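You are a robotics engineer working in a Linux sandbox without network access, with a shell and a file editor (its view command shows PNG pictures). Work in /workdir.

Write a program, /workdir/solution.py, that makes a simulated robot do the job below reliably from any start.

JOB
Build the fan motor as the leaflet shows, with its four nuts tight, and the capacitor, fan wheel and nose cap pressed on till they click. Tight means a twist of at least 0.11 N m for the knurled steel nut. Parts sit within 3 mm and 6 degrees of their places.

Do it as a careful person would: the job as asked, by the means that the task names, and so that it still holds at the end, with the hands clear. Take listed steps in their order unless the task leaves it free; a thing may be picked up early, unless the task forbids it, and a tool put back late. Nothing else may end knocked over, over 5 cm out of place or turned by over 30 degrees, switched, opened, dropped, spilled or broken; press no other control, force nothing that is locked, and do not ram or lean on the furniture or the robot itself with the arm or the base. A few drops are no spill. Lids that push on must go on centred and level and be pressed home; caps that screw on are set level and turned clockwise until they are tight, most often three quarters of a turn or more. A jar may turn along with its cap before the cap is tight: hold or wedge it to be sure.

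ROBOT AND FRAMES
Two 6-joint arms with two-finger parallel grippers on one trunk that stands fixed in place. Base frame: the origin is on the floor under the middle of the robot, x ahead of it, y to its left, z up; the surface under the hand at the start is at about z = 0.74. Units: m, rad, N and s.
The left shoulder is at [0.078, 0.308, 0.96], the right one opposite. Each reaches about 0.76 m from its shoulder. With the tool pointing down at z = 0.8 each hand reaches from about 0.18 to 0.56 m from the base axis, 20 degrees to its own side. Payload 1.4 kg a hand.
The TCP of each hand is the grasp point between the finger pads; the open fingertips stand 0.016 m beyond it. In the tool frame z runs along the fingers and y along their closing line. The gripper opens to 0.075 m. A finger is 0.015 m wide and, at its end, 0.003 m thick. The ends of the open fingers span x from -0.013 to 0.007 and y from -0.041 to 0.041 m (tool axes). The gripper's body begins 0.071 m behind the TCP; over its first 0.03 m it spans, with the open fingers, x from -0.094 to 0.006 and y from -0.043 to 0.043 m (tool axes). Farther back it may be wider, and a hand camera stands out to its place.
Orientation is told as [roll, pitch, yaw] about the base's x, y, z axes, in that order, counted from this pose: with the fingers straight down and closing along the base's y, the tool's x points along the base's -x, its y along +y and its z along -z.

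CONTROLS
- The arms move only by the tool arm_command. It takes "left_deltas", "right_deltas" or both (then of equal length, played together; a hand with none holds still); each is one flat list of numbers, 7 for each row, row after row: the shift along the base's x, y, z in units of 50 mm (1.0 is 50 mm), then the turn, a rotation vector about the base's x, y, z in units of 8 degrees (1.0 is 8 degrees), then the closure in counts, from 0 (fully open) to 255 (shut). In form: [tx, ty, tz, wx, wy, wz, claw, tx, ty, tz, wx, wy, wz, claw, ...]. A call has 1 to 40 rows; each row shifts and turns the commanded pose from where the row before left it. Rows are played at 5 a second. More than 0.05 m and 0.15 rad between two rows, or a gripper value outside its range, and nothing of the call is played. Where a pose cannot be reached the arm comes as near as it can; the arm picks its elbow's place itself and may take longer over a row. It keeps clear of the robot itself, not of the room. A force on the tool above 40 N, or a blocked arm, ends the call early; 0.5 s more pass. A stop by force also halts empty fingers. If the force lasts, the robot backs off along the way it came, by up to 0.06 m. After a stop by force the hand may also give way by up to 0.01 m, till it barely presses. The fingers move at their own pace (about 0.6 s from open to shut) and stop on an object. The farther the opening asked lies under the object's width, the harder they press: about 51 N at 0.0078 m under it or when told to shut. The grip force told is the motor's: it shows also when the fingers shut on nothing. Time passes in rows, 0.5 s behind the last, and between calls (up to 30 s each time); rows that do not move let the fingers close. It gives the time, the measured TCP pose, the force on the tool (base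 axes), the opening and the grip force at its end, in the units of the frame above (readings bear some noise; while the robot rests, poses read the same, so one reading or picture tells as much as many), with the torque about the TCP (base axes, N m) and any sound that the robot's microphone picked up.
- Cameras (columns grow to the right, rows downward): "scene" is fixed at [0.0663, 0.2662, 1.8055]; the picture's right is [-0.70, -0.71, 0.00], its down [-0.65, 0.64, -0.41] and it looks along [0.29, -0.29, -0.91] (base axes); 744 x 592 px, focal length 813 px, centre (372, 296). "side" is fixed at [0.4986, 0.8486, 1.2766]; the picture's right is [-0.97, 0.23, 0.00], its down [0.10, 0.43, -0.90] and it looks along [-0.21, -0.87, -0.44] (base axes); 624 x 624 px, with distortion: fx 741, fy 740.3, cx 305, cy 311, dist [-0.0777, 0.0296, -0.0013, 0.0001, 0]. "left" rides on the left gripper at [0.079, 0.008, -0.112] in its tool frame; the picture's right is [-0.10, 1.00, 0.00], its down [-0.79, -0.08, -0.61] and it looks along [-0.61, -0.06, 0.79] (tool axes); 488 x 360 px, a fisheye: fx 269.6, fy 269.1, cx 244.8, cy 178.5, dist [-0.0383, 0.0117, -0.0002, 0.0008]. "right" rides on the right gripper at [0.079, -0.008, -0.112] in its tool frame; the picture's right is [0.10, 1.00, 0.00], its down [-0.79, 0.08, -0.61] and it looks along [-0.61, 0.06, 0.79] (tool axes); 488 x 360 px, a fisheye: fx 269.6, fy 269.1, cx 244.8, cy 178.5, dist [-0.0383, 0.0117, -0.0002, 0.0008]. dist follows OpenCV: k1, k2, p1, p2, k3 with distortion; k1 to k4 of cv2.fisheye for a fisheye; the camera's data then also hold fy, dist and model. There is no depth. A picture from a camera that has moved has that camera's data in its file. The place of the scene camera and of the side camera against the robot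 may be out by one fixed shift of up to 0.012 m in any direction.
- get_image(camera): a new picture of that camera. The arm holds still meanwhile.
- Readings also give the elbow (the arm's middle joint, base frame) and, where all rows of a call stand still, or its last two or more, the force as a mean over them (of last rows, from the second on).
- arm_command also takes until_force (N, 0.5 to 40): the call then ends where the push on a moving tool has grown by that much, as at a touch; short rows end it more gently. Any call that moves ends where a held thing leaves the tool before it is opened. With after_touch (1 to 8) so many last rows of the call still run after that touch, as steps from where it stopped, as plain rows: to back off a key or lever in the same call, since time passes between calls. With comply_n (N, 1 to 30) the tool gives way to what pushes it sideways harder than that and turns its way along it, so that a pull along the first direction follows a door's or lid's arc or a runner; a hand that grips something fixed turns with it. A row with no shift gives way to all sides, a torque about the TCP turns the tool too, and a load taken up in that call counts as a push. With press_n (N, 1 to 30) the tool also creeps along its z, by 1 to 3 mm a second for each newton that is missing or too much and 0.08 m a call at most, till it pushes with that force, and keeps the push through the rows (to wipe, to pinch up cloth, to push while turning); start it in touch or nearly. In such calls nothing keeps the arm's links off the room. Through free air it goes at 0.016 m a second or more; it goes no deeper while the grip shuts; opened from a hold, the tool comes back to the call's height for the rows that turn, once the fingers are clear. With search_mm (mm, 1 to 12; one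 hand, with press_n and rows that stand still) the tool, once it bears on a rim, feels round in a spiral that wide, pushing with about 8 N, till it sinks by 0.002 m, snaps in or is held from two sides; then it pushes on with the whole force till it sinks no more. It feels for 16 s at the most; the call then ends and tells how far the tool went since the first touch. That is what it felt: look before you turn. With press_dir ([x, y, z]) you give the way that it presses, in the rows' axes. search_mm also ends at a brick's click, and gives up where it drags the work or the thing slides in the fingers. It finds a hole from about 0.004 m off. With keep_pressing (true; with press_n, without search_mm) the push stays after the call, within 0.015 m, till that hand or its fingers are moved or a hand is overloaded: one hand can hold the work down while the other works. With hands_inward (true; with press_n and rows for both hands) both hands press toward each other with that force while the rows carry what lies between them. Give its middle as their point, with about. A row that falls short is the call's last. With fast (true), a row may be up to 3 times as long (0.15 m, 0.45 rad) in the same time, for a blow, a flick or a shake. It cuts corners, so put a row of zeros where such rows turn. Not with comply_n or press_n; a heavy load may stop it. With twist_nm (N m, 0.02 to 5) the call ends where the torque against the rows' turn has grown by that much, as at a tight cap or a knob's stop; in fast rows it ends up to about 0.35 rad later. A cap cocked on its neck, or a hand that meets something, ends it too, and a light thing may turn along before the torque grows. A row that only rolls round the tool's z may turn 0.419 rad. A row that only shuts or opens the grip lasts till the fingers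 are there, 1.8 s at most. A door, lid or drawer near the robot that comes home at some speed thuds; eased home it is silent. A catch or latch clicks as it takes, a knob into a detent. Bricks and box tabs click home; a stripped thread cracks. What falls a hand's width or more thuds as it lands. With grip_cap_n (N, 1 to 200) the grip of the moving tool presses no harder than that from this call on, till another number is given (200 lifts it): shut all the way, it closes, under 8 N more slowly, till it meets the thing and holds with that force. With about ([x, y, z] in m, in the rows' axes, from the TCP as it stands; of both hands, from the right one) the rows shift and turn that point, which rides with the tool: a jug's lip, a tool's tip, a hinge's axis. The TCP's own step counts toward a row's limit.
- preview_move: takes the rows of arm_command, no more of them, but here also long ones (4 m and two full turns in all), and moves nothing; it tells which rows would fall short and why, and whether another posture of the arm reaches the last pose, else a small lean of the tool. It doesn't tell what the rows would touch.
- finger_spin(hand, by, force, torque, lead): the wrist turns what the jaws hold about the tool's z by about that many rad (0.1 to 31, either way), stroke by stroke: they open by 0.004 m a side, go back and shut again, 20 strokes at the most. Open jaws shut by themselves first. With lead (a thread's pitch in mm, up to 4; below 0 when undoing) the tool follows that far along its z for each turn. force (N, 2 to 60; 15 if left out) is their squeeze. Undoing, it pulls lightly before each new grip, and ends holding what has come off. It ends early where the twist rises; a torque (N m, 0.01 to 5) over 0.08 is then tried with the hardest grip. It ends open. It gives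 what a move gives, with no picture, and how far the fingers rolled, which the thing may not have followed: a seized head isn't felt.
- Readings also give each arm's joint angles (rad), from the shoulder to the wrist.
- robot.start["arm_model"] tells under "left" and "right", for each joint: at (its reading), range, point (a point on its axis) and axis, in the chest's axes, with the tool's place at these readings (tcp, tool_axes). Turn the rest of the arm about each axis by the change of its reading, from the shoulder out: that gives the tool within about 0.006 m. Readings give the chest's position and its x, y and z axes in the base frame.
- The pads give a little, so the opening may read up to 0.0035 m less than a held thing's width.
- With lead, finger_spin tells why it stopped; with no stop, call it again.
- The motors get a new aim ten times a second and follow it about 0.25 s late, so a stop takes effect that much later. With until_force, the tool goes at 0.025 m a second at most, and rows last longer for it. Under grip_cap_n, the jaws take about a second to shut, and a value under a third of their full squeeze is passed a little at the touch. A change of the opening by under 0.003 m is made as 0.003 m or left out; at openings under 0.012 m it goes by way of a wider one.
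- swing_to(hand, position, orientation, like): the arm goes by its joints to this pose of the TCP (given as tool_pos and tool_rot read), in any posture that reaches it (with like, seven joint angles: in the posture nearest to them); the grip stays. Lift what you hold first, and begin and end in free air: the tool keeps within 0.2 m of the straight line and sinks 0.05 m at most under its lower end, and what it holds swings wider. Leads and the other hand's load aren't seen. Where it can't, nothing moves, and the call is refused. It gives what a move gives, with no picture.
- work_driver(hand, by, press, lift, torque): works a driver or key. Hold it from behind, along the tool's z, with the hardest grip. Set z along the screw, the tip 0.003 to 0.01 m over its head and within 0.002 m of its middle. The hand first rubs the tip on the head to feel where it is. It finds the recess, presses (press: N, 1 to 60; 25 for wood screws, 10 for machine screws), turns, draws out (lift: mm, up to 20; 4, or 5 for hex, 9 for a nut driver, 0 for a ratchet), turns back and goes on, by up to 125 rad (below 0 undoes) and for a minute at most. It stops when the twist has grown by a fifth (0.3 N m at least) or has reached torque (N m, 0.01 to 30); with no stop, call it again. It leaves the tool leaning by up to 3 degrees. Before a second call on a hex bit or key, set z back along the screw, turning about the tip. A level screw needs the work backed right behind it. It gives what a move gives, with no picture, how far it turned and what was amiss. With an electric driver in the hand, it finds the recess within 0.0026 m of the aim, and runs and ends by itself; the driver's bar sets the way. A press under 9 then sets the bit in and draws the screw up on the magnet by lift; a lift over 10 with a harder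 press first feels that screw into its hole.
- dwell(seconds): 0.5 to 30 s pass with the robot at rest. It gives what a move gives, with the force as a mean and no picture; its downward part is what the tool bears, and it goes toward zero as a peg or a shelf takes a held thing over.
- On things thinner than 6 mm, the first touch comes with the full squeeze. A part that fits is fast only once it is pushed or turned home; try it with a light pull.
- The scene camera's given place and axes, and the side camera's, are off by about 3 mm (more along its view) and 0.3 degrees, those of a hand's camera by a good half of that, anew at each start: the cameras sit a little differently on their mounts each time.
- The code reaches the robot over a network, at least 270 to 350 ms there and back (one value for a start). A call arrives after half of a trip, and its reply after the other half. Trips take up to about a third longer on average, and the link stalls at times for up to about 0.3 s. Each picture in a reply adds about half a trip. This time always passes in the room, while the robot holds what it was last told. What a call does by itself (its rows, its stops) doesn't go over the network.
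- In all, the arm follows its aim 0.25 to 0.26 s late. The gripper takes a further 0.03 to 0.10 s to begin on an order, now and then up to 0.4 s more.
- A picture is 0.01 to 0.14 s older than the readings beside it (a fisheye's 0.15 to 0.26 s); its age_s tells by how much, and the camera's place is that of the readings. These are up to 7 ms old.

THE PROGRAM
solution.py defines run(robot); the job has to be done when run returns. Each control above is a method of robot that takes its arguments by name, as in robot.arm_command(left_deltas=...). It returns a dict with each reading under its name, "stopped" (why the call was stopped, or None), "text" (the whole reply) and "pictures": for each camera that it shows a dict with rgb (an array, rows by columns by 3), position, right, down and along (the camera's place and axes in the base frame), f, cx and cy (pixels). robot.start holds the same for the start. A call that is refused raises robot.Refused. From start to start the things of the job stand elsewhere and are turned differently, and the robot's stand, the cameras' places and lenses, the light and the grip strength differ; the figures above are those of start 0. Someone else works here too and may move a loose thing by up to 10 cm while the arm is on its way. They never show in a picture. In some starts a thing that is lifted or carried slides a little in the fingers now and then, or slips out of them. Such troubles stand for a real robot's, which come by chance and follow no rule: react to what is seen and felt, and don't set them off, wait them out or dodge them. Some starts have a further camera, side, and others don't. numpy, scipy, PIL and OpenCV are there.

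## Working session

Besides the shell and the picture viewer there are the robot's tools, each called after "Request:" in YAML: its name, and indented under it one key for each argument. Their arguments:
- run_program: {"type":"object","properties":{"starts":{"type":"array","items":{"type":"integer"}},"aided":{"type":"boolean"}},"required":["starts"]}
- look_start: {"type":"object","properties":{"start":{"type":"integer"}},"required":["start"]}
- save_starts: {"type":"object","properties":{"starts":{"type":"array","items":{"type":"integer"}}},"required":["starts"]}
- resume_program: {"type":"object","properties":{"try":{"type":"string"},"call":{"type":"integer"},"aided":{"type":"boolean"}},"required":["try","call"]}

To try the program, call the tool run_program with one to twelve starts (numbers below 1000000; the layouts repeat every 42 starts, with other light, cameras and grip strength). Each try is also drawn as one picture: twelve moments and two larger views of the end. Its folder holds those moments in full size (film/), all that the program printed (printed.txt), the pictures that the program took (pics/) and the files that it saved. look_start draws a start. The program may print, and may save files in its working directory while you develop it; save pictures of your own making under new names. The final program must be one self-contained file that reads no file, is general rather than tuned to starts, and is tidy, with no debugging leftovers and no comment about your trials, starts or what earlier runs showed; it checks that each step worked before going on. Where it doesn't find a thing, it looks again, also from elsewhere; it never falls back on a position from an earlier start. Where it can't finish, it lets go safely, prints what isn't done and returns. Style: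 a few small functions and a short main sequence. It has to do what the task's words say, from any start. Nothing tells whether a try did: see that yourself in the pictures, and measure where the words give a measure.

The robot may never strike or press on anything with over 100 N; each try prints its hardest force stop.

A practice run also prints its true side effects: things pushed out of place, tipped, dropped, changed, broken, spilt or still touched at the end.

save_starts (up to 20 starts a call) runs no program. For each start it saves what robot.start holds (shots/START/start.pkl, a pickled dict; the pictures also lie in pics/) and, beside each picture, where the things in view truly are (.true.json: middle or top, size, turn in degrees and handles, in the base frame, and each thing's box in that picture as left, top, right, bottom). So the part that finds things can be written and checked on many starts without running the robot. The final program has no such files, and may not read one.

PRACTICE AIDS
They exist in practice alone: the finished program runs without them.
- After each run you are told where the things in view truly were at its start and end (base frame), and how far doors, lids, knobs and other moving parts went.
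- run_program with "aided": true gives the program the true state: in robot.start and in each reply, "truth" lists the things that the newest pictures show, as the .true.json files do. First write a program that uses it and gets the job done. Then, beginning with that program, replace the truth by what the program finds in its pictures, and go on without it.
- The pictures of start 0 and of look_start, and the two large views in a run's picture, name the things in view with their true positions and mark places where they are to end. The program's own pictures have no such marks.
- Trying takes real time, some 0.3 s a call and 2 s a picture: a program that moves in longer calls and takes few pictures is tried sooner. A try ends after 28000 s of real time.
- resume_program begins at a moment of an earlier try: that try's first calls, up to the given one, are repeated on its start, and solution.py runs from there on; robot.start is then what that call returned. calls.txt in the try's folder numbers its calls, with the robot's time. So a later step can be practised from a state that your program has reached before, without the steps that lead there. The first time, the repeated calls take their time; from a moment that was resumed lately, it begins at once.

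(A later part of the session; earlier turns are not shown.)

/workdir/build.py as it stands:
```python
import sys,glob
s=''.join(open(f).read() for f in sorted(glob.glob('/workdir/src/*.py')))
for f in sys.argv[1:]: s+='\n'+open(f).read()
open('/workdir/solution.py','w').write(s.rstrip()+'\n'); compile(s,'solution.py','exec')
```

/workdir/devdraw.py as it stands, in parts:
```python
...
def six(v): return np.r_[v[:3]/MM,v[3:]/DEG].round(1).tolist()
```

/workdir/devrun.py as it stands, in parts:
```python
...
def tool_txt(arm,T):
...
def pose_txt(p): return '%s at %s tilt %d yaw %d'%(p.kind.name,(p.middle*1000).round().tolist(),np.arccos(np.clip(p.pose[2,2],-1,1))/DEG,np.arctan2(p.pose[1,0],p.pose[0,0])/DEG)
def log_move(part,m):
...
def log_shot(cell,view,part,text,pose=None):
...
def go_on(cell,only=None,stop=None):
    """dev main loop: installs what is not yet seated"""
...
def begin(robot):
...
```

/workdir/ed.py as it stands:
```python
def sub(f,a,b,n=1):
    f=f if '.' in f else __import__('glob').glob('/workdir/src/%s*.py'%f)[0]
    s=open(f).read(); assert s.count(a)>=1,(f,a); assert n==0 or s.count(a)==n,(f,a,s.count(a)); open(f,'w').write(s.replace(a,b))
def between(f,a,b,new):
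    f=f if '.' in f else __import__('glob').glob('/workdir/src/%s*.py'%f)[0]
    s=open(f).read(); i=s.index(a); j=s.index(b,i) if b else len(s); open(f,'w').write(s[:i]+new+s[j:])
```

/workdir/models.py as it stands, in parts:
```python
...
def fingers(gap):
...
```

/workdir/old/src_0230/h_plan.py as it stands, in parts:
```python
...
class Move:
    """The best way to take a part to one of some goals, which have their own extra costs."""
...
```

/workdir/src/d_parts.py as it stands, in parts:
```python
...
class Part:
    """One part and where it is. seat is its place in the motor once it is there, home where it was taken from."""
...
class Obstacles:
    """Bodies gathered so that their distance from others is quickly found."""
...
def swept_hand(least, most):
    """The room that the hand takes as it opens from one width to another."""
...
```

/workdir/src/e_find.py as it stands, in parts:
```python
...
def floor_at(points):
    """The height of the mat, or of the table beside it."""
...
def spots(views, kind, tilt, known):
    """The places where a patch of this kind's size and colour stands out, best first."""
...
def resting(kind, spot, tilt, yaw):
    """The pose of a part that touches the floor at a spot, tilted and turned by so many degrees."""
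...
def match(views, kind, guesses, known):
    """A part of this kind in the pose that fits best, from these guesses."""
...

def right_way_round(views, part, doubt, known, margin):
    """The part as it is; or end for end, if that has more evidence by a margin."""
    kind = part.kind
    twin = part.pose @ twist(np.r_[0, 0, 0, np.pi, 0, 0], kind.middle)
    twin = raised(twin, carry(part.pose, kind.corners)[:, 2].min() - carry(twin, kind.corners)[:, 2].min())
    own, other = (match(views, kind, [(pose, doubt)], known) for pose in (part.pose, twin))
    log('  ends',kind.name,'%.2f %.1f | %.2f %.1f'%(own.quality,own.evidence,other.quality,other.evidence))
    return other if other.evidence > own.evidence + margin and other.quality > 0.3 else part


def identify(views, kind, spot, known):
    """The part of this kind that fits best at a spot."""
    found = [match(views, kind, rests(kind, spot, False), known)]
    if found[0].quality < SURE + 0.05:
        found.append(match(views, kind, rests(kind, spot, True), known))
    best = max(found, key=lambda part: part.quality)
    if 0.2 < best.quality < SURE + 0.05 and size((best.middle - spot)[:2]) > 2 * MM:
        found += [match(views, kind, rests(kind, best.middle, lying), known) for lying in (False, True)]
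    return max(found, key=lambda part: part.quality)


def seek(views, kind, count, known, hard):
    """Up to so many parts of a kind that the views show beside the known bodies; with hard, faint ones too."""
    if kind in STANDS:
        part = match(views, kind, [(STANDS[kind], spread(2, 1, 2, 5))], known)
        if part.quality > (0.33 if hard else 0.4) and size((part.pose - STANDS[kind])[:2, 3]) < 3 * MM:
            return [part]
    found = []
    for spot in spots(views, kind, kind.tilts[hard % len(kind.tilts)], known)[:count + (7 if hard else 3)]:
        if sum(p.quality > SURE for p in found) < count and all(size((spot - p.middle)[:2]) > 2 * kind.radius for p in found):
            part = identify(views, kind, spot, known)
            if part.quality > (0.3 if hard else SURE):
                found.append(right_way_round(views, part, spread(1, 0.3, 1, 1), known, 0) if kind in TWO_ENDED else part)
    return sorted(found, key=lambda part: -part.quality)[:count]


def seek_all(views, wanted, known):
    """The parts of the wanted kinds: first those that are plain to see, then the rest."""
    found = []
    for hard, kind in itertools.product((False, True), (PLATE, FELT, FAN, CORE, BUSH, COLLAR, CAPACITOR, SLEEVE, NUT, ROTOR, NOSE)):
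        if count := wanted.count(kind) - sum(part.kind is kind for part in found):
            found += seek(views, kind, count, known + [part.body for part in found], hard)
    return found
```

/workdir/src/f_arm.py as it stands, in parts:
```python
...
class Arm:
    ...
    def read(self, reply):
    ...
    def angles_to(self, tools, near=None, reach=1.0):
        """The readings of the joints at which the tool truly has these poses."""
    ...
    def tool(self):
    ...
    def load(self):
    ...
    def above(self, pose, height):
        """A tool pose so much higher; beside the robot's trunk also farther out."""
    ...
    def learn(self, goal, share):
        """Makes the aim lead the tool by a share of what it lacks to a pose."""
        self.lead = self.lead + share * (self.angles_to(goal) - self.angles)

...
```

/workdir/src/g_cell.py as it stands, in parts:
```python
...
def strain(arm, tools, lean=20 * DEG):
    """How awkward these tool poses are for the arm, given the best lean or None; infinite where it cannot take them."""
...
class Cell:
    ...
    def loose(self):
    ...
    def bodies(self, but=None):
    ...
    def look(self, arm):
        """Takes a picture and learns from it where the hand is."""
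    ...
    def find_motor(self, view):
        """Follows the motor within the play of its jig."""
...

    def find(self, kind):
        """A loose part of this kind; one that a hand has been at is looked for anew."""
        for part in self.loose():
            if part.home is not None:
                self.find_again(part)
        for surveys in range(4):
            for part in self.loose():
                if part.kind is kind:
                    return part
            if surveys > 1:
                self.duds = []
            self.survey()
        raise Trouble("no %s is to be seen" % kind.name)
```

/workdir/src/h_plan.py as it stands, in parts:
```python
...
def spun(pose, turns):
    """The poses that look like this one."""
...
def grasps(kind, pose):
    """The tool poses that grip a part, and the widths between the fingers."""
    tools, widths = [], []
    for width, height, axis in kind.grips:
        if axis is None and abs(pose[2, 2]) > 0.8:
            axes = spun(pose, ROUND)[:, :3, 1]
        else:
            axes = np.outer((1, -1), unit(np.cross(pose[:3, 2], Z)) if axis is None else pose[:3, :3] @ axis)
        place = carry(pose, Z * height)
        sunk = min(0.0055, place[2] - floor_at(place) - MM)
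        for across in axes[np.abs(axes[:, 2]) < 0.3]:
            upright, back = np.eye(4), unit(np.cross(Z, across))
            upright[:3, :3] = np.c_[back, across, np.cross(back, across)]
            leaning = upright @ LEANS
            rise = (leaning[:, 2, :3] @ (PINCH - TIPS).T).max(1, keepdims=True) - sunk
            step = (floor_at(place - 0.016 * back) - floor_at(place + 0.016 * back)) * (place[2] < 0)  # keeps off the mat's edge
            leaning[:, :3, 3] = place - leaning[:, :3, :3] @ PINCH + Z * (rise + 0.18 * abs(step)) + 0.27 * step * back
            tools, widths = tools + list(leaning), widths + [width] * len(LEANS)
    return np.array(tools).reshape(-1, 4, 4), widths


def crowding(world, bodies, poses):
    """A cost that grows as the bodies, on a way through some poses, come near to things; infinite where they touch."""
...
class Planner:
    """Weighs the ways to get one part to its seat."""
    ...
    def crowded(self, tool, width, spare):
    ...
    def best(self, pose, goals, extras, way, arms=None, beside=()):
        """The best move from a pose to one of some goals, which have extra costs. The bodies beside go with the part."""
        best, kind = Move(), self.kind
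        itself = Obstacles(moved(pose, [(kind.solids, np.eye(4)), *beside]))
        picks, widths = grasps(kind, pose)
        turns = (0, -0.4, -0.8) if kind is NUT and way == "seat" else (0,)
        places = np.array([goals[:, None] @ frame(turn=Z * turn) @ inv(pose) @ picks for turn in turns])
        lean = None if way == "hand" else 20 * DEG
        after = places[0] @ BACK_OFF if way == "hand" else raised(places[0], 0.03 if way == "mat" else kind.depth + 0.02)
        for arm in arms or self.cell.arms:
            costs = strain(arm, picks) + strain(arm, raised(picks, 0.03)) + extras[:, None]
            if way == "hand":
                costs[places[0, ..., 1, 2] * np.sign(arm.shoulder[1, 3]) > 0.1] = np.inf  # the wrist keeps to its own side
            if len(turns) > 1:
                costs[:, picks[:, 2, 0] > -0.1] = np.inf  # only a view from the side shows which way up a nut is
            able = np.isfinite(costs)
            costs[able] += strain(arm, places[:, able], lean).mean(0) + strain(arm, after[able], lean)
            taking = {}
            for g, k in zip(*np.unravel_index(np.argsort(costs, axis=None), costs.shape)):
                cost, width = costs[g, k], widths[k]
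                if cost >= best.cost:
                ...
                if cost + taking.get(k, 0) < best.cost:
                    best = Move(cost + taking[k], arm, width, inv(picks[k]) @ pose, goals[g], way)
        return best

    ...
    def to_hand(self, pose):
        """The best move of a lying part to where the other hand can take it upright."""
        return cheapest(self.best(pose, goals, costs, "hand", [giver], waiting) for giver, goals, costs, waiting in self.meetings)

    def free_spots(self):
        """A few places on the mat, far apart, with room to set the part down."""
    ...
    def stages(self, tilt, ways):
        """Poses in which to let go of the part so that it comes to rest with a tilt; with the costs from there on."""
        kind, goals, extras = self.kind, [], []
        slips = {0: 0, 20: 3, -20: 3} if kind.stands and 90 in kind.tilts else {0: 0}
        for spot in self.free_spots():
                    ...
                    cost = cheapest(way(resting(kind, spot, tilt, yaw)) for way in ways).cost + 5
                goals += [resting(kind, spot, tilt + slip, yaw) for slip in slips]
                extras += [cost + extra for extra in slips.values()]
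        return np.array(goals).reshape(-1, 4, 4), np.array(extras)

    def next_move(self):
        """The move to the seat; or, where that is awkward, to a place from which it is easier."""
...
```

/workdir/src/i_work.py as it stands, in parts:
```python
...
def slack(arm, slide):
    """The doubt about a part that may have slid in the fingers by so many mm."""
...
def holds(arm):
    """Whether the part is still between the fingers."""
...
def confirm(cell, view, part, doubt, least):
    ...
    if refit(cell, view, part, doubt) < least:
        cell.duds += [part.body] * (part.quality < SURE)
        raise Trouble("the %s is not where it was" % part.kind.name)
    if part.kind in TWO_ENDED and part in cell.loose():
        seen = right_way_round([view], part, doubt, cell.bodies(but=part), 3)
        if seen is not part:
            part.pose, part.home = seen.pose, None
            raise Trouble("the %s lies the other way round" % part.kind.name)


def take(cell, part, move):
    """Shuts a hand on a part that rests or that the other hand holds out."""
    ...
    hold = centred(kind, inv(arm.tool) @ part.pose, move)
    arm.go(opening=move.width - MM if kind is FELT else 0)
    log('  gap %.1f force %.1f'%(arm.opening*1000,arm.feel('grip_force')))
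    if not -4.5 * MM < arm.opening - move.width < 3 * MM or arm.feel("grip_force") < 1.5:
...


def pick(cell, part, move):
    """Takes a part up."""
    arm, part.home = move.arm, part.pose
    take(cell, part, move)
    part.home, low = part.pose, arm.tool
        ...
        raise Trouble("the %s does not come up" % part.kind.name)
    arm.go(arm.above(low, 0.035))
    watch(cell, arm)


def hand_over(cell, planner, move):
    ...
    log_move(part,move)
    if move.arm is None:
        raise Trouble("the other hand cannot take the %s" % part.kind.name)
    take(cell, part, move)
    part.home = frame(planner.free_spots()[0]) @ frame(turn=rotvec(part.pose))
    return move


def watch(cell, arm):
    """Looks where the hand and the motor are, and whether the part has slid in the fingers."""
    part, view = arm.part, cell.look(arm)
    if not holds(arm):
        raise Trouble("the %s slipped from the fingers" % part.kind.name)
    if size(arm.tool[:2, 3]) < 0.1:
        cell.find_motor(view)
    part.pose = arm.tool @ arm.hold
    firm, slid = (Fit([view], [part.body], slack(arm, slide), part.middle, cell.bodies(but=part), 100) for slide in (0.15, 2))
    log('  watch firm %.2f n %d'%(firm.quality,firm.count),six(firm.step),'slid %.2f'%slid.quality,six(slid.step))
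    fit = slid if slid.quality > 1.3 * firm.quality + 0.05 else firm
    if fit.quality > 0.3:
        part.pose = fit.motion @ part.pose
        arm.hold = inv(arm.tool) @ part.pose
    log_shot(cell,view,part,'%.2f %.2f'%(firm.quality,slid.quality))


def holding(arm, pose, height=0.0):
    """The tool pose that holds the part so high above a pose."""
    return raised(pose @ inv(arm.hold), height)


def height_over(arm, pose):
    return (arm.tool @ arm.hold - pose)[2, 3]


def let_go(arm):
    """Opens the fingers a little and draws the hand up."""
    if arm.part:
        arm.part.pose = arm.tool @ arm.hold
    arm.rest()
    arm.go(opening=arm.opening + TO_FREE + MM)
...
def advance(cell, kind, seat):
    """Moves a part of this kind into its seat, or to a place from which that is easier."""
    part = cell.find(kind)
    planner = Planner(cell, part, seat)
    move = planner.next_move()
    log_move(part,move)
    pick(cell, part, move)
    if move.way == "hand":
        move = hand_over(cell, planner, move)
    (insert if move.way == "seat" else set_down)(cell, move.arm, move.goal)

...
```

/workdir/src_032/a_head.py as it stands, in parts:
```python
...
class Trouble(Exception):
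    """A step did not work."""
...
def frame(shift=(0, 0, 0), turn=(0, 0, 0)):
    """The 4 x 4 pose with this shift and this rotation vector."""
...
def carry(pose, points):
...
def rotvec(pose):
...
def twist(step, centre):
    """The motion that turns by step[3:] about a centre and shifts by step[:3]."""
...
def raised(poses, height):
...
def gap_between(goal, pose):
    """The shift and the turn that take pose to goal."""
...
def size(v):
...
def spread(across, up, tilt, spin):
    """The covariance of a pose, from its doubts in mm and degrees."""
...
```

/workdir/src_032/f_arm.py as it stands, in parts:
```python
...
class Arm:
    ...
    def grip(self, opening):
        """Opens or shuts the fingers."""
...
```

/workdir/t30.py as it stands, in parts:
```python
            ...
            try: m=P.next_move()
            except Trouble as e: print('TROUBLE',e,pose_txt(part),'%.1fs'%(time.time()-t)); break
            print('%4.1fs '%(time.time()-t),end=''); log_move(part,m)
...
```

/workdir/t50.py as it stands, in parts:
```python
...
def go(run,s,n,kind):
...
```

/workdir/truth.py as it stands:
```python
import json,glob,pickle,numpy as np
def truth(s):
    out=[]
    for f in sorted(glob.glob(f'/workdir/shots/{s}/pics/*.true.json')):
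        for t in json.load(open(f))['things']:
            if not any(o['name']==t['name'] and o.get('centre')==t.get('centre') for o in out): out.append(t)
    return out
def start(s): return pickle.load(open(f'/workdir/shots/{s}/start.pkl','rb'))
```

```bash
cd /workdir && python3 - <<'E'
from ed import *
between('e_find','def seek(views','def seek_all(','''def seek(views, kind, count, known, hard):
    """Up to so many parts of a kind that the views show beside the known bodies; with hard, faint ones too."""
    found, places = [], list(spots(views, kind, kind.tilts[hard % len(kind.tilts)], known)[:count + (7 if hard else 3)])
    if kind in STANDS:
        part = match(views, kind, [(STANDS[kind], spread(2, 1, 2, 5))], known)
        if part.quality > (0.33 if hard else 0.4) and size((part.pose - STANDS[kind])[:2, 3]) < 3 * MM:
            return [part]
        places.append(STANDS[kind][:3, 3])
    for spot in places:
        if sum(p.quality > SURE for p in found) < count and all(size((spot - p.middle)[:2]) > 2 * kind.radius for p in found):
            part = identify(views, kind, spot, known)
            if part.quality > (0.3 if hard else SURE):
                found.append(part)
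                if kind in TWO_ENDED:
                    turn_round(views, part, spread(1, 0.3, 1, 1), known, 0)
    return sorted(found, key=lambda part: -part.quality)[:count]


''')
between('e_find','def right_way_round(','def identify(','''def turn_round(views, part, doubt, known, margin):
    """Takes a part to lie end for end, if that has more evidence by a margin; tells whether it does."""
    kind = part.kind
    twin = part.pose @ twist(np.r_[0, 0, 0, np.pi, 0, 0], kind.middle)
    twin = raised(twin, carry(part.pose, kind.corners)[:, 2].min() - carry(twin, kind.corners)[:, 2].min())
    own, other = (match(views, kind, [(pose, doubt)], known) for pose in (part.pose, twin))
    log('  ends',kind.name,'%.2f %.1f | %.2f %.1f'%(own.quality,own.evidence,other.quality,other.evidence))
    if turned := other.evidence > own.evidence + margin and other.quality > 0.3:
        part.pose = other.pose
    return turned


''')
sub('i_work','''    if part.kind in TWO_ENDED and part in cell.loose():
        seen = right_way_round([view], part, doubt, cell.bodies(but=part), 3)
        if seen is not part:
            part.pose, part.home = seen.pose, None
            raise Trouble("the %s lies the other way round" % part.kind.name)
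''','''    if part.kind in TWO_ENDED and part in cell.loose() and turn_round([view], part, doubt, cell.bodies(but=part), 3):
        part.home = None
        raise Trouble("the %s lies the other way round" % part.kind.name)
''')
sub('h_plan','''        """The best move of a lying part to where the other hand can take it upright."""
''','''        """The best move of a part that lies on the mat to where the other hand can take it upright."""
        if floor_at(carry(pose, self.kind.middle)) < 0:
            return Move()
''')
sub('h_plan','if kind.stands and 90 in kind.tilts else','if 90 in kind.tilts else')
sub('h_plan','''        if move.arm is None:
            raise Trouble("no hand can take the %s to its place" % kind.name)
        return move''','''        return move''')
sub('i_work','''    part = cell.find(kind)
    planner = Planner(cell, part, seat)
    move = planner.next_move()
    log_move(part,move)
''','''    part = cell.find(kind)
    planner, part.home = Planner(cell, part, seat), part.pose
    move = planner.next_move()
    log_move(part,move)
    if move.arm is None:
        cell.distrust(part)
        raise Trouble("no hand can take the %s to its place" % kind.name)
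''')
sub('i_work','''        cell.duds += [part.body] * (part.quality < SURE)
''','''        cell.distrust(part)
''')
sub('g_cell','''    def find(self, kind):''','''    def distrust(self, part):
        """Passes over the place of a part from now on, if it was only faintly seen there."""
        if part.quality < SURE:
            self.duds.append(part.body)

    def find(self, kind):''')
sub('i_work','''    arm, part.home = move.arm, part.pose
    take(cell, part, move)''','''    arm = move.arm
    take(cell, part, move)''')
sub('i_work','''    arm.go(opening=move.width - MM if kind is FELT else 0)
''','''    with suppress(Trouble):  # the robot may take a part that squashes for one that has left
        arm.go(opening=move.width - 0.5 * MM if kind is FELT else 0)
''')
sub('f_arm','''        self.lead = self.lead + share * (self.angles_to(goal) - self.angles)''','''        self.lead = np.clip(self.lead + share * (self.angles_to(goal) - self.angles), -2.5 * DEG, 2.5 * DEG)''')
between('i_work','def watch(','def holding(','''def watch(cell, arm):
    """Looks where the hand and the motor are, and whether the part has slid in the fingers. Tells whether it is seen."""
    part, view = arm.part, cell.look(arm)
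    if not holds(arm):
        raise Trouble("the %s slipped from the fingers" % part.kind.name)
    if size(arm.tool[:2, 3]) < 0.1:
        cell.find_motor(view)
    part.pose, known = arm.tool @ arm.hold, cell.bodies(but=part)
    firm, slid = (Fit([view], [part.body], slack(arm, slide), part.middle, known, 100) for slide in (0.15, 2))
    log('  watch firm %.2f n %d'%(firm.quality,firm.count),six(firm.step),'slid %.2f'%slid.quality,six(slid.step))
    fit = slid if slid.quality > 1.3 * firm.quality + 0.05 else firm
    seen = Part(part.kind, fit.motion @ part.pose, fit.quality)
    if seen.quality < 0.38 and fit.count > 15:
        swings = [twist(np.r_[0, 0, 0, angle * arm.tool[:3, 1]], carry(arm.tool, PINCH)) for angle in (0, -0.3, 0.3, -0.6, 0.6)]
        guesses = [(swing @ raised(part.pose, -drop), slack(arm, 2))
                   for swing in swings for drop in np.arange(0, 0.005 + 0.3 * part.kind.height, 0.004)]
        far = match([view], part.kind, guesses, known)
        log('  far %.2f'%far.quality,six(gap_between(far.pose,part.pose)) if far.quality else '')
        seen = far if far.quality > max(0.35, 1.3 * seen.quality) else seen
    if seen.quality > 0.3:
        part.pose, arm.hold = seen.pose, inv(arm.tool) @ seen.pose
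    log_shot(cell,view,part,'%.2f %.2f'%(firm.quality,slid.quality))
    return seen.quality > 0.3


def check_hold(cell, arm):
    if not watch(cell, arm) and not watch(cell, arm):
        raise Trouble("the %s does not sit in the fingers as it should" % arm.part.kind.name)


''')
sub('i_work','''    arm.go(arm.above(low, 0.035))
    watch(cell, arm)''','''    arm.go(arm.above(low, 0.035))
    check_hold(cell, arm)''')
sub('t30.py',"except Trouble as e: print('TROUBLE',e,pose_txt(part),'%.1fs'%(time.time()-t)); break","except ZeroDivisionError: pass\n            if m.arm is None: print('TROUBLE',pose_txt(part),'%.1fs'%(time.time()-t)); break")
E
cat > t51.py <<'E'
exec(open('dev.py').read())
log=print
for f in ('runs/033_start226/ck_trouble61.pkl','runs/033_start144/ck_trouble63.pkl','runs/033_start258/ck_00bush.pkl','runs/033_start258/ck_trouble79.pkl'):
    cell=load(R,f); print('=====',f); part=[p for p in cell.loose() if p.kind is CAPACITOR][0]
    if 'trouble79' in f: part.pose=resting(CAPACITOR,part.middle*(1,1,0),90,-135)
    for k in range(3):
        t=time.time(); P=Planner(cell,part,CAPACITOR.seats[0]); m=P.next_move(); print('%.0fs'%(time.time()-t),end=' '); log_move(part,m)
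        if m.way!='mat': break
        x=m.goal[:3,0]; q=m.goal; part.pose=q; c=part.middle*(1,1,0)
        part.pose=min((resting(CAPACITOR,c,tl,np.arctan2(x[1],x[0])/DEG) for tl in (90,-90)),key=lambda p:size(rotvec(inv(p)@q)))
E
python3 t50.py 0 > a.txt 2>&1 & python3 t51.py > b.txt 2>&1; wait; cat a.txt b.txt | sed -E 's/ q \[[^]]*\]//g'
```

```text
258 102 [('felt ring at [-14.0, 145.0, 7.0] tilt 19 yaw 1', '0.64', 'roll 0.23 low -0.7')] 1s
258 129 [('felt ring at [-15.0, 143.0, 4.0] tilt 14 yaw 0', '0.53', 'roll -0.05 low -2.1')] 2s
258 155 [('felt ring at [-14.0, 145.0, 9.0] tilt 24 yaw 2', '0.59', 'roll 0.29 low -0.1')] 2s
258 165 [('felt ring at [-14.0, 145.0, 7.0] tilt 20 yaw 1', '0.66', 'roll 0.25 low -0.5')] 0s
258 190 [('felt ring at [-15.0, 144.0, 10.0] tilt 24 yaw 2', '0.68', 'roll 0.28 low 1.5')] 1s
258 205 [('felt ring at [-12.0, 146.0, 7.0] tilt 25 yaw 2', '0.65', 'roll 0.18 low -2.5')] 0s
258 222 [('felt ring at [-14.0, 148.0, 7.0] tilt 18 yaw 1', '0.63', 'roll 0.18 low -0.6')] 0s
226 199 [('rotor at [-158.0, -12.0, 16.0] tilt 90 yaw 135', '0.46', 'roll -0.00 low -0.1')] 3s
144 28 [('rotor at [1.0, 216.0, 17.0] tilt 89 yaw 61', '0.48', 'roll -0.00 low 0.1')] 7s
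===== runs/033_start226/ck_trouble61.pkl
13s ===== runs/033_start144/ck_trouble63.pkl
12s ===== runs/033_start258/ck_00bush.pkl
10s MOVE mat 21.9 capacitor at [-204.0, -129.0, 3.0] tilt 113 yaw -109 right head -19 lean -5 -> right head -45 lean -28 capacitor at [-150.0, -60.0, 7.0] tilt 90 yaw -135
1s MOVE hand 8.5 capacitor at [-150.0, -60.0, 7.0] tilt 90 yaw -135 left head -45 lean 20 -> left head 75 lean -70 capacitor at [-65.0, 12.0, 150.0] tilt 2 yaw -14
===== runs/033_start258/ck_trouble79.pkl
1s MOVE hand 8.8 capacitor at [-151.0, -59.0, 7.0] tilt 90 yaw -135 left head -45 lean 20 -> left head 75 lean -70 capacitor at [-64.0, 12.0, 150.0] tilt 2 yaw -14
```

```bash
cd /workdir && cat > t52.py <<'E'
exec(open('dev.py').read())
log=print
for f in ('runs/033_start226/ck_trouble61.pkl','runs/033_start144/ck_survey28.pkl'):
    cell=load(R,f); print('=====',f); part=[p for p in cell.loose() if p.kind is CAPACITOR][0]
    P=Planner(cell,part,CAPACITOR.seats[0])
    goals,extras=P.stages(90,[P.to_hand]); print([ (s*1000).round().tolist()[:2] for s in P.free_spots()]); print(extras.reshape(-1,8,3)[:,:,0].round(0))
    picks,widths=grasps(CAPACITOR,part.pose); itself=Obstacles([part.body])
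    for T,w in zip(picks,widths):
        c=min(float(strain(a,T)+strain(a,raised(T,.03))) for a in cell.arms)
        if c<np.inf:
            k=P.crowded(T,w,TO_TAKE)
            if k<np.inf:
                pl=goals@inv(part.pose)@T; ok=np.isfinite(extras)
                st=np.min([strain(a,pl) for a in cell.arms],0); cr=np.array([P.crowded(p,w,TO_FREE) if o and s<np.inf else np.inf for p,o,s in zip(pl,ok,st)])
                print(tool_txt(cell.arms[0],T).split(' q')[0],w,'%.1f %.1f'%(c,k),'self',crowding(itself, swept_hand(w + TO_TAKE, w + TO_TAKE), [T, raised(T, 0.015)]),'goals',ok.sum(),(ok&np.isfinite(st)).sum(),np.isfinite(cr).sum())
E
python3 t52.py
```

```text
===== runs/033_start226/ck_trouble61.pkl
[[-150.0, -80.0], [-150.0, -220.0], [-110.0, 80.0], [70.0, 100.0], [-70.0, 180.0], [-90.0, -20.0], [10.0, 280.0]]
[[inf 20. 21. 14. 14. inf inf inf]
 [inf inf inf inf 13. inf inf inf]
 [inf inf 26. 14. 13. 15. inf 17.]
 [inf 20. 20. 20. 13. 12. 12. 13.]
 [20. 20. 20. 15. 13. 12. 13. 13.]
 [20. inf 25. 17. inf 18. inf 20.]
 [15. 20. 19. 20. 13. 12. 12. 13.]]
left head 0 lean -25 0.036000000000000004 0.9 5.5 self 0.6943213066036072 goals 114 0 0
left head 0 lean -20 0.036000000000000004 0.8 1.6 self 0.6941038588414663 goals 114 0 0
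left head 0 lean -15 0.036000000000000004 0.9 1.1 self 0.6937949796145673 goals 114 0 0
left head 0 lean -10 0.036000000000000004 1.3 0.9 self 0.6861697446192891 goals 114 0 0
left head 0 lean -5 0.036000000000000004 2.0 0.8 self 0.6418554015031572 goals 114 0 0
left head 0 lean 0 0.036000000000000004 2.8 1.5 self 0.6154753521151013 goals 114 0 0
===== runs/033_start144/ck_survey28.pkl
[[-150.0, 0.0], [-150.0, -80.0], [-150.0, -200.0], [-150.0, -300.0], [-90.0, 160.0], [-90.0, 80.0], [50.0, 120.0]]
[[16. 16. 16. 14. 13. inf inf inf]
 [inf inf 16. 14. 13. inf inf inf]
 [inf inf inf inf 13. inf inf inf]
 [inf inf inf inf inf inf inf inf]
 [15. 15. 15. 14. 13. 13. 17. 14.]
 [16. 18. 20. 14. 13. 13. 19. 14.]
 [inf 15. 15. 16. 13. 12. 13. 13.]]
left head 0 lean -35 0.036000000000000004 1.8 3.7 self 0.5858390797625055 goals 96 0 0
left head 0 lean -30 0.036000000000000004 1.2 3.3 self 0.5862348111884257 goals 96 2 0
left head 0 lean -25 0.036000000000000004 0.8 3.6 self 0.5866177519330389 goals 96 2 0
left head 0 lean -20 0.036000000000000004 0.7 3.6 self 0.5870081515985173 goals 96 22 5
left head 0 lean -15 0.036000000000000004 0.9 3.7 self 0.587425941688654 goals 96 24 13
left head 0 lean -10 0.036000000000000004 1.3 4.7 self 0.5878868449187975 goals 96 28 17
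left head 0 lean -5 0.036000000000000004 2.0 6.3 self 0.5883963916403543 goals 96 31 26
left head 0 lean 0 0.036000000000000004 2.8 7.0 self 0.588941358127103 goals 96 52 29
left head 0 lean 5 0.036000000000000004 2.2 3.8 self 0.5862705954645568 goals 96 54 38
```

```bash
cd /workdir && python3 - <<'E'
from ed import *
sub('h_plan','* (place[2] < 0)  # keeps','* (floor < 0)  # keeps')
sub('h_plan','''        sunk = min(0.0055, place[2] - floor_at(place) - MM)''','''        floor = floor_at(place)
        sunk = min(0.0055, place[2] - floor - MM)''')
sub('h_plan','''        places = np.array([goals[:, None] @ frame(turn=Z * turn) @ inv(pose) @ picks for turn in turns])
''','''        grips = inv(pose) @ picks
        if way == "mat" and kind.turns == ROUND:  # any of its diameters may be the one that it is tilted about
            grips = np.array([frame(turn=-Z * np.arctan2(grip[1, 1], grip[0, 1])) @ grip for grip in grips])
        places = np.array([goals[:, None] @ frame(turn=Z * turn) @ grips for turn in turns])
''')
sub('h_plan','''                    best = Move(cost + taking[k], arm, width, inv(picks[k]) @ pose, goals[g], way)''','''                    hold = inv(picks[k]) @ pose
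                    best = Move(cost + taking[k], arm, width, hold, places[0, g, k] @ hold, way)''')
sub('h_plan','''                goals += [resting(kind, spot, tilt + slip, yaw) for slip in slips]
                extras += [cost + extra for extra in slips.values()]
''','''                for slip, extra in slips.items():
                    alike = spun(resting(kind, spot, tilt + slip, yaw), 2 if tilt == 90 else 1)
                    goals, extras = goals + list(alike), extras + [cost + extra] * len(alike)
''')
E
python3 t51.py > b.txt 2>&1 & python3 t30.py "[36]" nut,capac > a.txt 2>&1 ; wait; cat a.txt b.txt | sed -E 's/ q \[[^]]*\]//g'
```

```text
=== layout 36 36 [ 0.539 -0.11   0.751]
 3.6s MOVE mat 15.9 capacitor at [-207.0, -56.0, 2.0] tilt 119 yaw -90 right head 0 lean 14 -> right head -45 lean -14 capacitor at [-150.0, -100.0, 7.0] tilt 89 yaw -135
 0.3s MOVE hand 8.1 capacitor at [-150.0, -100.0, 7.0] tilt 89 yaw -135 left head -45 lean 29 -> left head 60 lean -60 capacitor at [-226.0, 109.0, 147.0] tilt 2 yaw -29
      MOVE seat 4.1 capacitor at [-226.0, 109.0, 147.0] tilt 2 yaw -29 right head -29 lean 19 -> right head 0 lean 17 
 1.5s MOVE seat 4.5 nut at [-98.0, -437.0, -3.0] tilt 0 yaw 31 right head -44 lean 25 -> right head 74 lean 25 
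 1.6s MOVE seat 3.8 nut at [-98.0, -305.0, 8.0] tilt 0 yaw 8 right head -22 lean 24 -> right head 29 lean 24 
81.6s MOVE mat 37.2 nut at [-221.0, 68.0, -5.0] tilt 180 yaw 161 right head 71 lean 34 -> right head -45 lean -35 nut at [-150.0, -160.0, 9.0] tilt 110 yaw 44
 2.4s MOVE mat 22.2 nut at [-150.0, -160.0, 8.0] tilt 90 yaw 44 right head -45 lean -35 -> right head 15 lean 34 nut at [70.0, 120.0, 9.0] tilt 19 yaw 105
 0.3s MOVE seat 7.6 nut at [67.0, 119.0, 8.0] tilt 0 yaw 0 left head -30 lean 39 -> left head -15 lean 40 
13.0s MOVE mat 31.9 nut at [-193.0, -437.0, -5.0] tilt 180 yaw 26 right head -48 lean 35 -> right head -45 lean -35 nut at [-150.0, -160.0, 9.0] tilt 110 yaw 39
 5.4s MOVE mat 18.0 nut at [-150.0, -160.0, 8.0] tilt 90 yaw 39 right head -50 lean -35 -> right head 0 lean 34 nut at [50.0, -160.0, 9.0] tilt 19 yaw 90
 1.7s MOVE seat 3.7 nut at [47.0, -160.0, 8.0] tilt 0 yaw 0 right head 15 lean 25 -> right head 15 lean 25 
===== runs/033_start226/ck_trouble61.pkl
14s MOVE mat 17.8 capacitor at [-209.0, 129.0, 2.0] tilt 109 yaw 90 left head 0 lean -5 -> left head -45 lean -24 capacitor at [-70.0, 180.0, 7.0] tilt 90 yaw 44
1s MOVE hand 7.2 capacitor at [-70.0, 180.0, 7.0] tilt 90 yaw 45 left head -45 lean 24 -> left head 75 lean -65 capacitor at [-15.0, 58.0, 150.0] tilt 2 yaw 165
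===== runs/033_start144/ck_trouble63.pkl
15s MOVE mat 20.7 capacitor at [-203.0, -5.0, 0.0] tilt 51 yaw 90 right head 0 lean 5 -> right head 90 lean -33 capacitor at [-150.0, -80.0, 7.0] tilt 90 yaw 180
1s MOVE hand 8.1 capacitor at [-150.0, -80.0, 7.0] tilt 90 yaw 180 left head -90 lean 25 -> left head 75 lean -65 capacitor at [-15.0, 58.0, 150.0] tilt 2 yaw -14
===== runs/033_start258/ck_00bush.pkl
14s MOVE mat 18.3 capacitor at [-204.0, -129.0, 3.0] tilt 113 yaw -109 right head -19 lean 0 -> right head -90 lean -23 capacitor at [-150.0, -220.0, 7.0] tilt 90 yaw 180
1s MOVE hand 8.2 capacitor at [-150.0, -220.0, 7.0] tilt 90 yaw 180 left head -90 lean 25 -> left head 75 lean -65 capacitor at [-65.0, 12.0, 150.0] tilt 2 yaw -14
===== runs/033_start258/ck_trouble79.pkl
1s MOVE hand 8.8 capacitor at [-151.0, -59.0, 7.0] tilt 90 yaw -135 left head -45 lean 20 -> left head 75 lean -70 capacitor at [-64.0, 12.0, 150.0] tilt 2 yaw -14
```

```bash
cd /workdir && python3 t30.py "[12,28]" > b.txt 2>&1 & python3 t30.py "[31,40]" nut,capac,sleeve,fan > a.txt 2>&1 ; wait; cat a.txt b.txt | sed -E 's/ q \[[^]]*\]//g' | grep -v "MOVE seat [0-9]\.\|arc" | cut -c1-200
```

```text
=== layout 31 31 [ 0.539 -0.11   0.751]
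 3.0s MOVE mat 16.8 capacitor at [-178.0, -117.0, 7.0] tilt 90 yaw 153 right head 63 lean -20 -> right head 90 lean -20 capacitor at [-130.0, 0.0, 7.0] tilt 90 yaw -180
 0.2s MOVE hand 7.7 capacitor at [-130.0, 0.0, 7.0] tilt 90 yaw -180 left head -90 lean 25 -> left head 75 lean -65 capacitor at [-165.0, 111.0, 147.0] tilt 2 yaw -14
 1.8s MOVE mat 23.2 nut at [-205.0, 36.0, -4.0] tilt 90 yaw -91 right head 0 lean 30 -> right head 135 lean -39 nut at [-150.0, 80.0, 9.0] tilt 19 yaw 44
10.5s MOVE mat 25.1 nut at [-214.0, -303.0, -4.0] tilt 90 yaw -88 right head 2 lean 20 -> right head 0 lean 20 nut at [50.0, -160.0, 8.0] tilt 90 yaw -90
 4.5s MOVE mat 16.5 nut at [50.0, -160.0, 8.0] tilt 90 yaw -90 right head 0 lean 35 -> right head -45 lean -34 nut at [-150.0, -160.0, 9.0] tilt 19 yaw -135
=== layout 40 40 [ 0.439 -0.11   0.751]
 7.8s MOVE mat 19.2 capacitor at [-207.0, 2.0, 3.0] tilt 113 yaw -90 right head 0 lean 4 -> right head -45 lean -18 capacitor at [-110.0, -40.0, 7.0] tilt 90 yaw -135
 0.6s MOVE hand 8.4 capacitor at [-110.0, -40.0, 7.0] tilt 90 yaw -135 left head -45 lean 25 -> left head 60 lean -65 capacitor at [-126.0, 109.0, 149.0] tilt 2 yaw -29
=== layout 12 12 [ 0.539 -0.06   0.751]
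 0.3s MOVE seat 10.8 bronze bush at [102.0, 166.0, 10.0] tilt 0 yaw -75 left head -15 lean 29 -> left head -60 lean 29 
 0.7s MOVE seat 13.3 felt ring at [-10.0, 140.0, 11.0] tilt 0 yaw 0 left head 0 lean 40 -> left head -45 lean 40 
 0.2s MOVE seat 10.4 core at [58.0, 279.0, 18.0] tilt 0 yaw -22 left head 68 lean 45 -> left head -90 lean 45 
 0.6s MOVE seat 10.4 red collar at [89.0, 108.0, 6.0] tilt 0 yaw 156 left head -24 lean 35 -> left head -29 lean 35 
 3.4s MOVE mat 11.7 sleeve at [15.0, 361.0, 9.0] tilt 0 yaw 118 left head -2 lean 25 -> left head -60 lean 25 sleeve at [-110.0, -100.0, 9.0] tilt 0 yaw 60
 4.7s MOVE mat 13.2 nut at [-165.0, -278.0, 8.0] tilt 0 yaw 169 right head 3 lean 19 -> right head 45 lean 19 nut at [-90.0, 140.0, 8.0] tilt 0 yaw -150
=== layout 28 28 [ 0.539 -0.11   0.751]
 2.3s MOVE mat 15.5 capacitor at [-208.0, -72.0, 2.0] tilt 64 yaw 90 right head 0 lean 14 -> right head 90 lean -10 capacitor at [-130.0, 80.0, 7.0] tilt 90 yaw 180
 0.2s MOVE hand 7.7 capacitor at [-130.0, 80.0, 7.0] tilt 90 yaw 180 left head -90 lean 24 -> left head 75 lean -65 capacitor at [-165.0, 111.0, 147.0] tilt 2 yaw -14
 1.0s MOVE seat 12.8 felt ring at [-10.0, 140.0, 11.0] tilt 0 yaw 0 right head 150 lean -24 -> right head 134 lean -25 
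 0.2s MOVE seat 13.4 core at [75.0, 234.0, 18.0] tilt 0 yaw 20 left head -70 lean 49 -> left head -90 lean 49 
 0.4s MOVE seat 14.1 sleeve at [-63.0, 345.0, 9.0] tilt 0 yaw -44 right head 60 lean 50 -> right head 29 lean 49 
 4.3s MOVE mat 15.1 nut at [-125.0, -251.0, 8.0] tilt 0 yaw -107 right head -17 lean 20 -> right head 45 lean 20 nut at [-90.0, 140.0, 8.0] tilt 0 yaw -45
```

```bash
cd /workdir && python3 - <<'E'
from ed import *
sub('h_plan','''            if len(turns) > 1:
''','''            if way == "seat":
                costs += 8 * (places[0, ..., 2, 2] > -0.73)  # the wrist yields where the fingers lean far
            if len(turns) > 1:
''')
E
cat > xa.py <<'E'
def run(robot):
    LIMIT.update(real=7500,each=4)
    cell=begin(robot)
    go_on(cell)
E
python3 t30.py "[12]" core,bush | cut -c1-200; python3 build.py devdraw.py devrun.py xa.py && cp -r src src_035
```

```text
=== layout 12 12 [ 0.539 -0.06   0.751]
 0.2s MOVE seat 10.8 bronze bush at [102.0, 166.0, 10.0] tilt 0 yaw -75 left head -15 lean 29 q [-0.3, 1.2, -0.8, 0.6, 0.0, -0.1] -> left head -60 lean 29 q [-0.6, 1.1, -0.7, 0.6, -0.2, 0.4] 
 3.1s MOVE mat 11.8 core at [58.0, 279.0, 18.0] tilt 0 yaw -22 left head 8 lean 29 q [-0.2, 0.8, -0.2, 0.3, 0.1, -0.3] -> left head -60 lean 29 q [-1.0, 1.2, -0.8, 0.6, -0.1, 0.0] core at [-130.0, -14
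 0.3s MOVE seat 2.8 core at [-130.0, -140.0, 18.0] tilt 0 yaw -90 right head 0 lean 24 q [0.3, 0.4, 0.7, 0.1, -0.2, 0.3] -> right head 90 lean 25 q [0.4, 1.1, -0.7, 1.0, 0.4, -1.1] 
```

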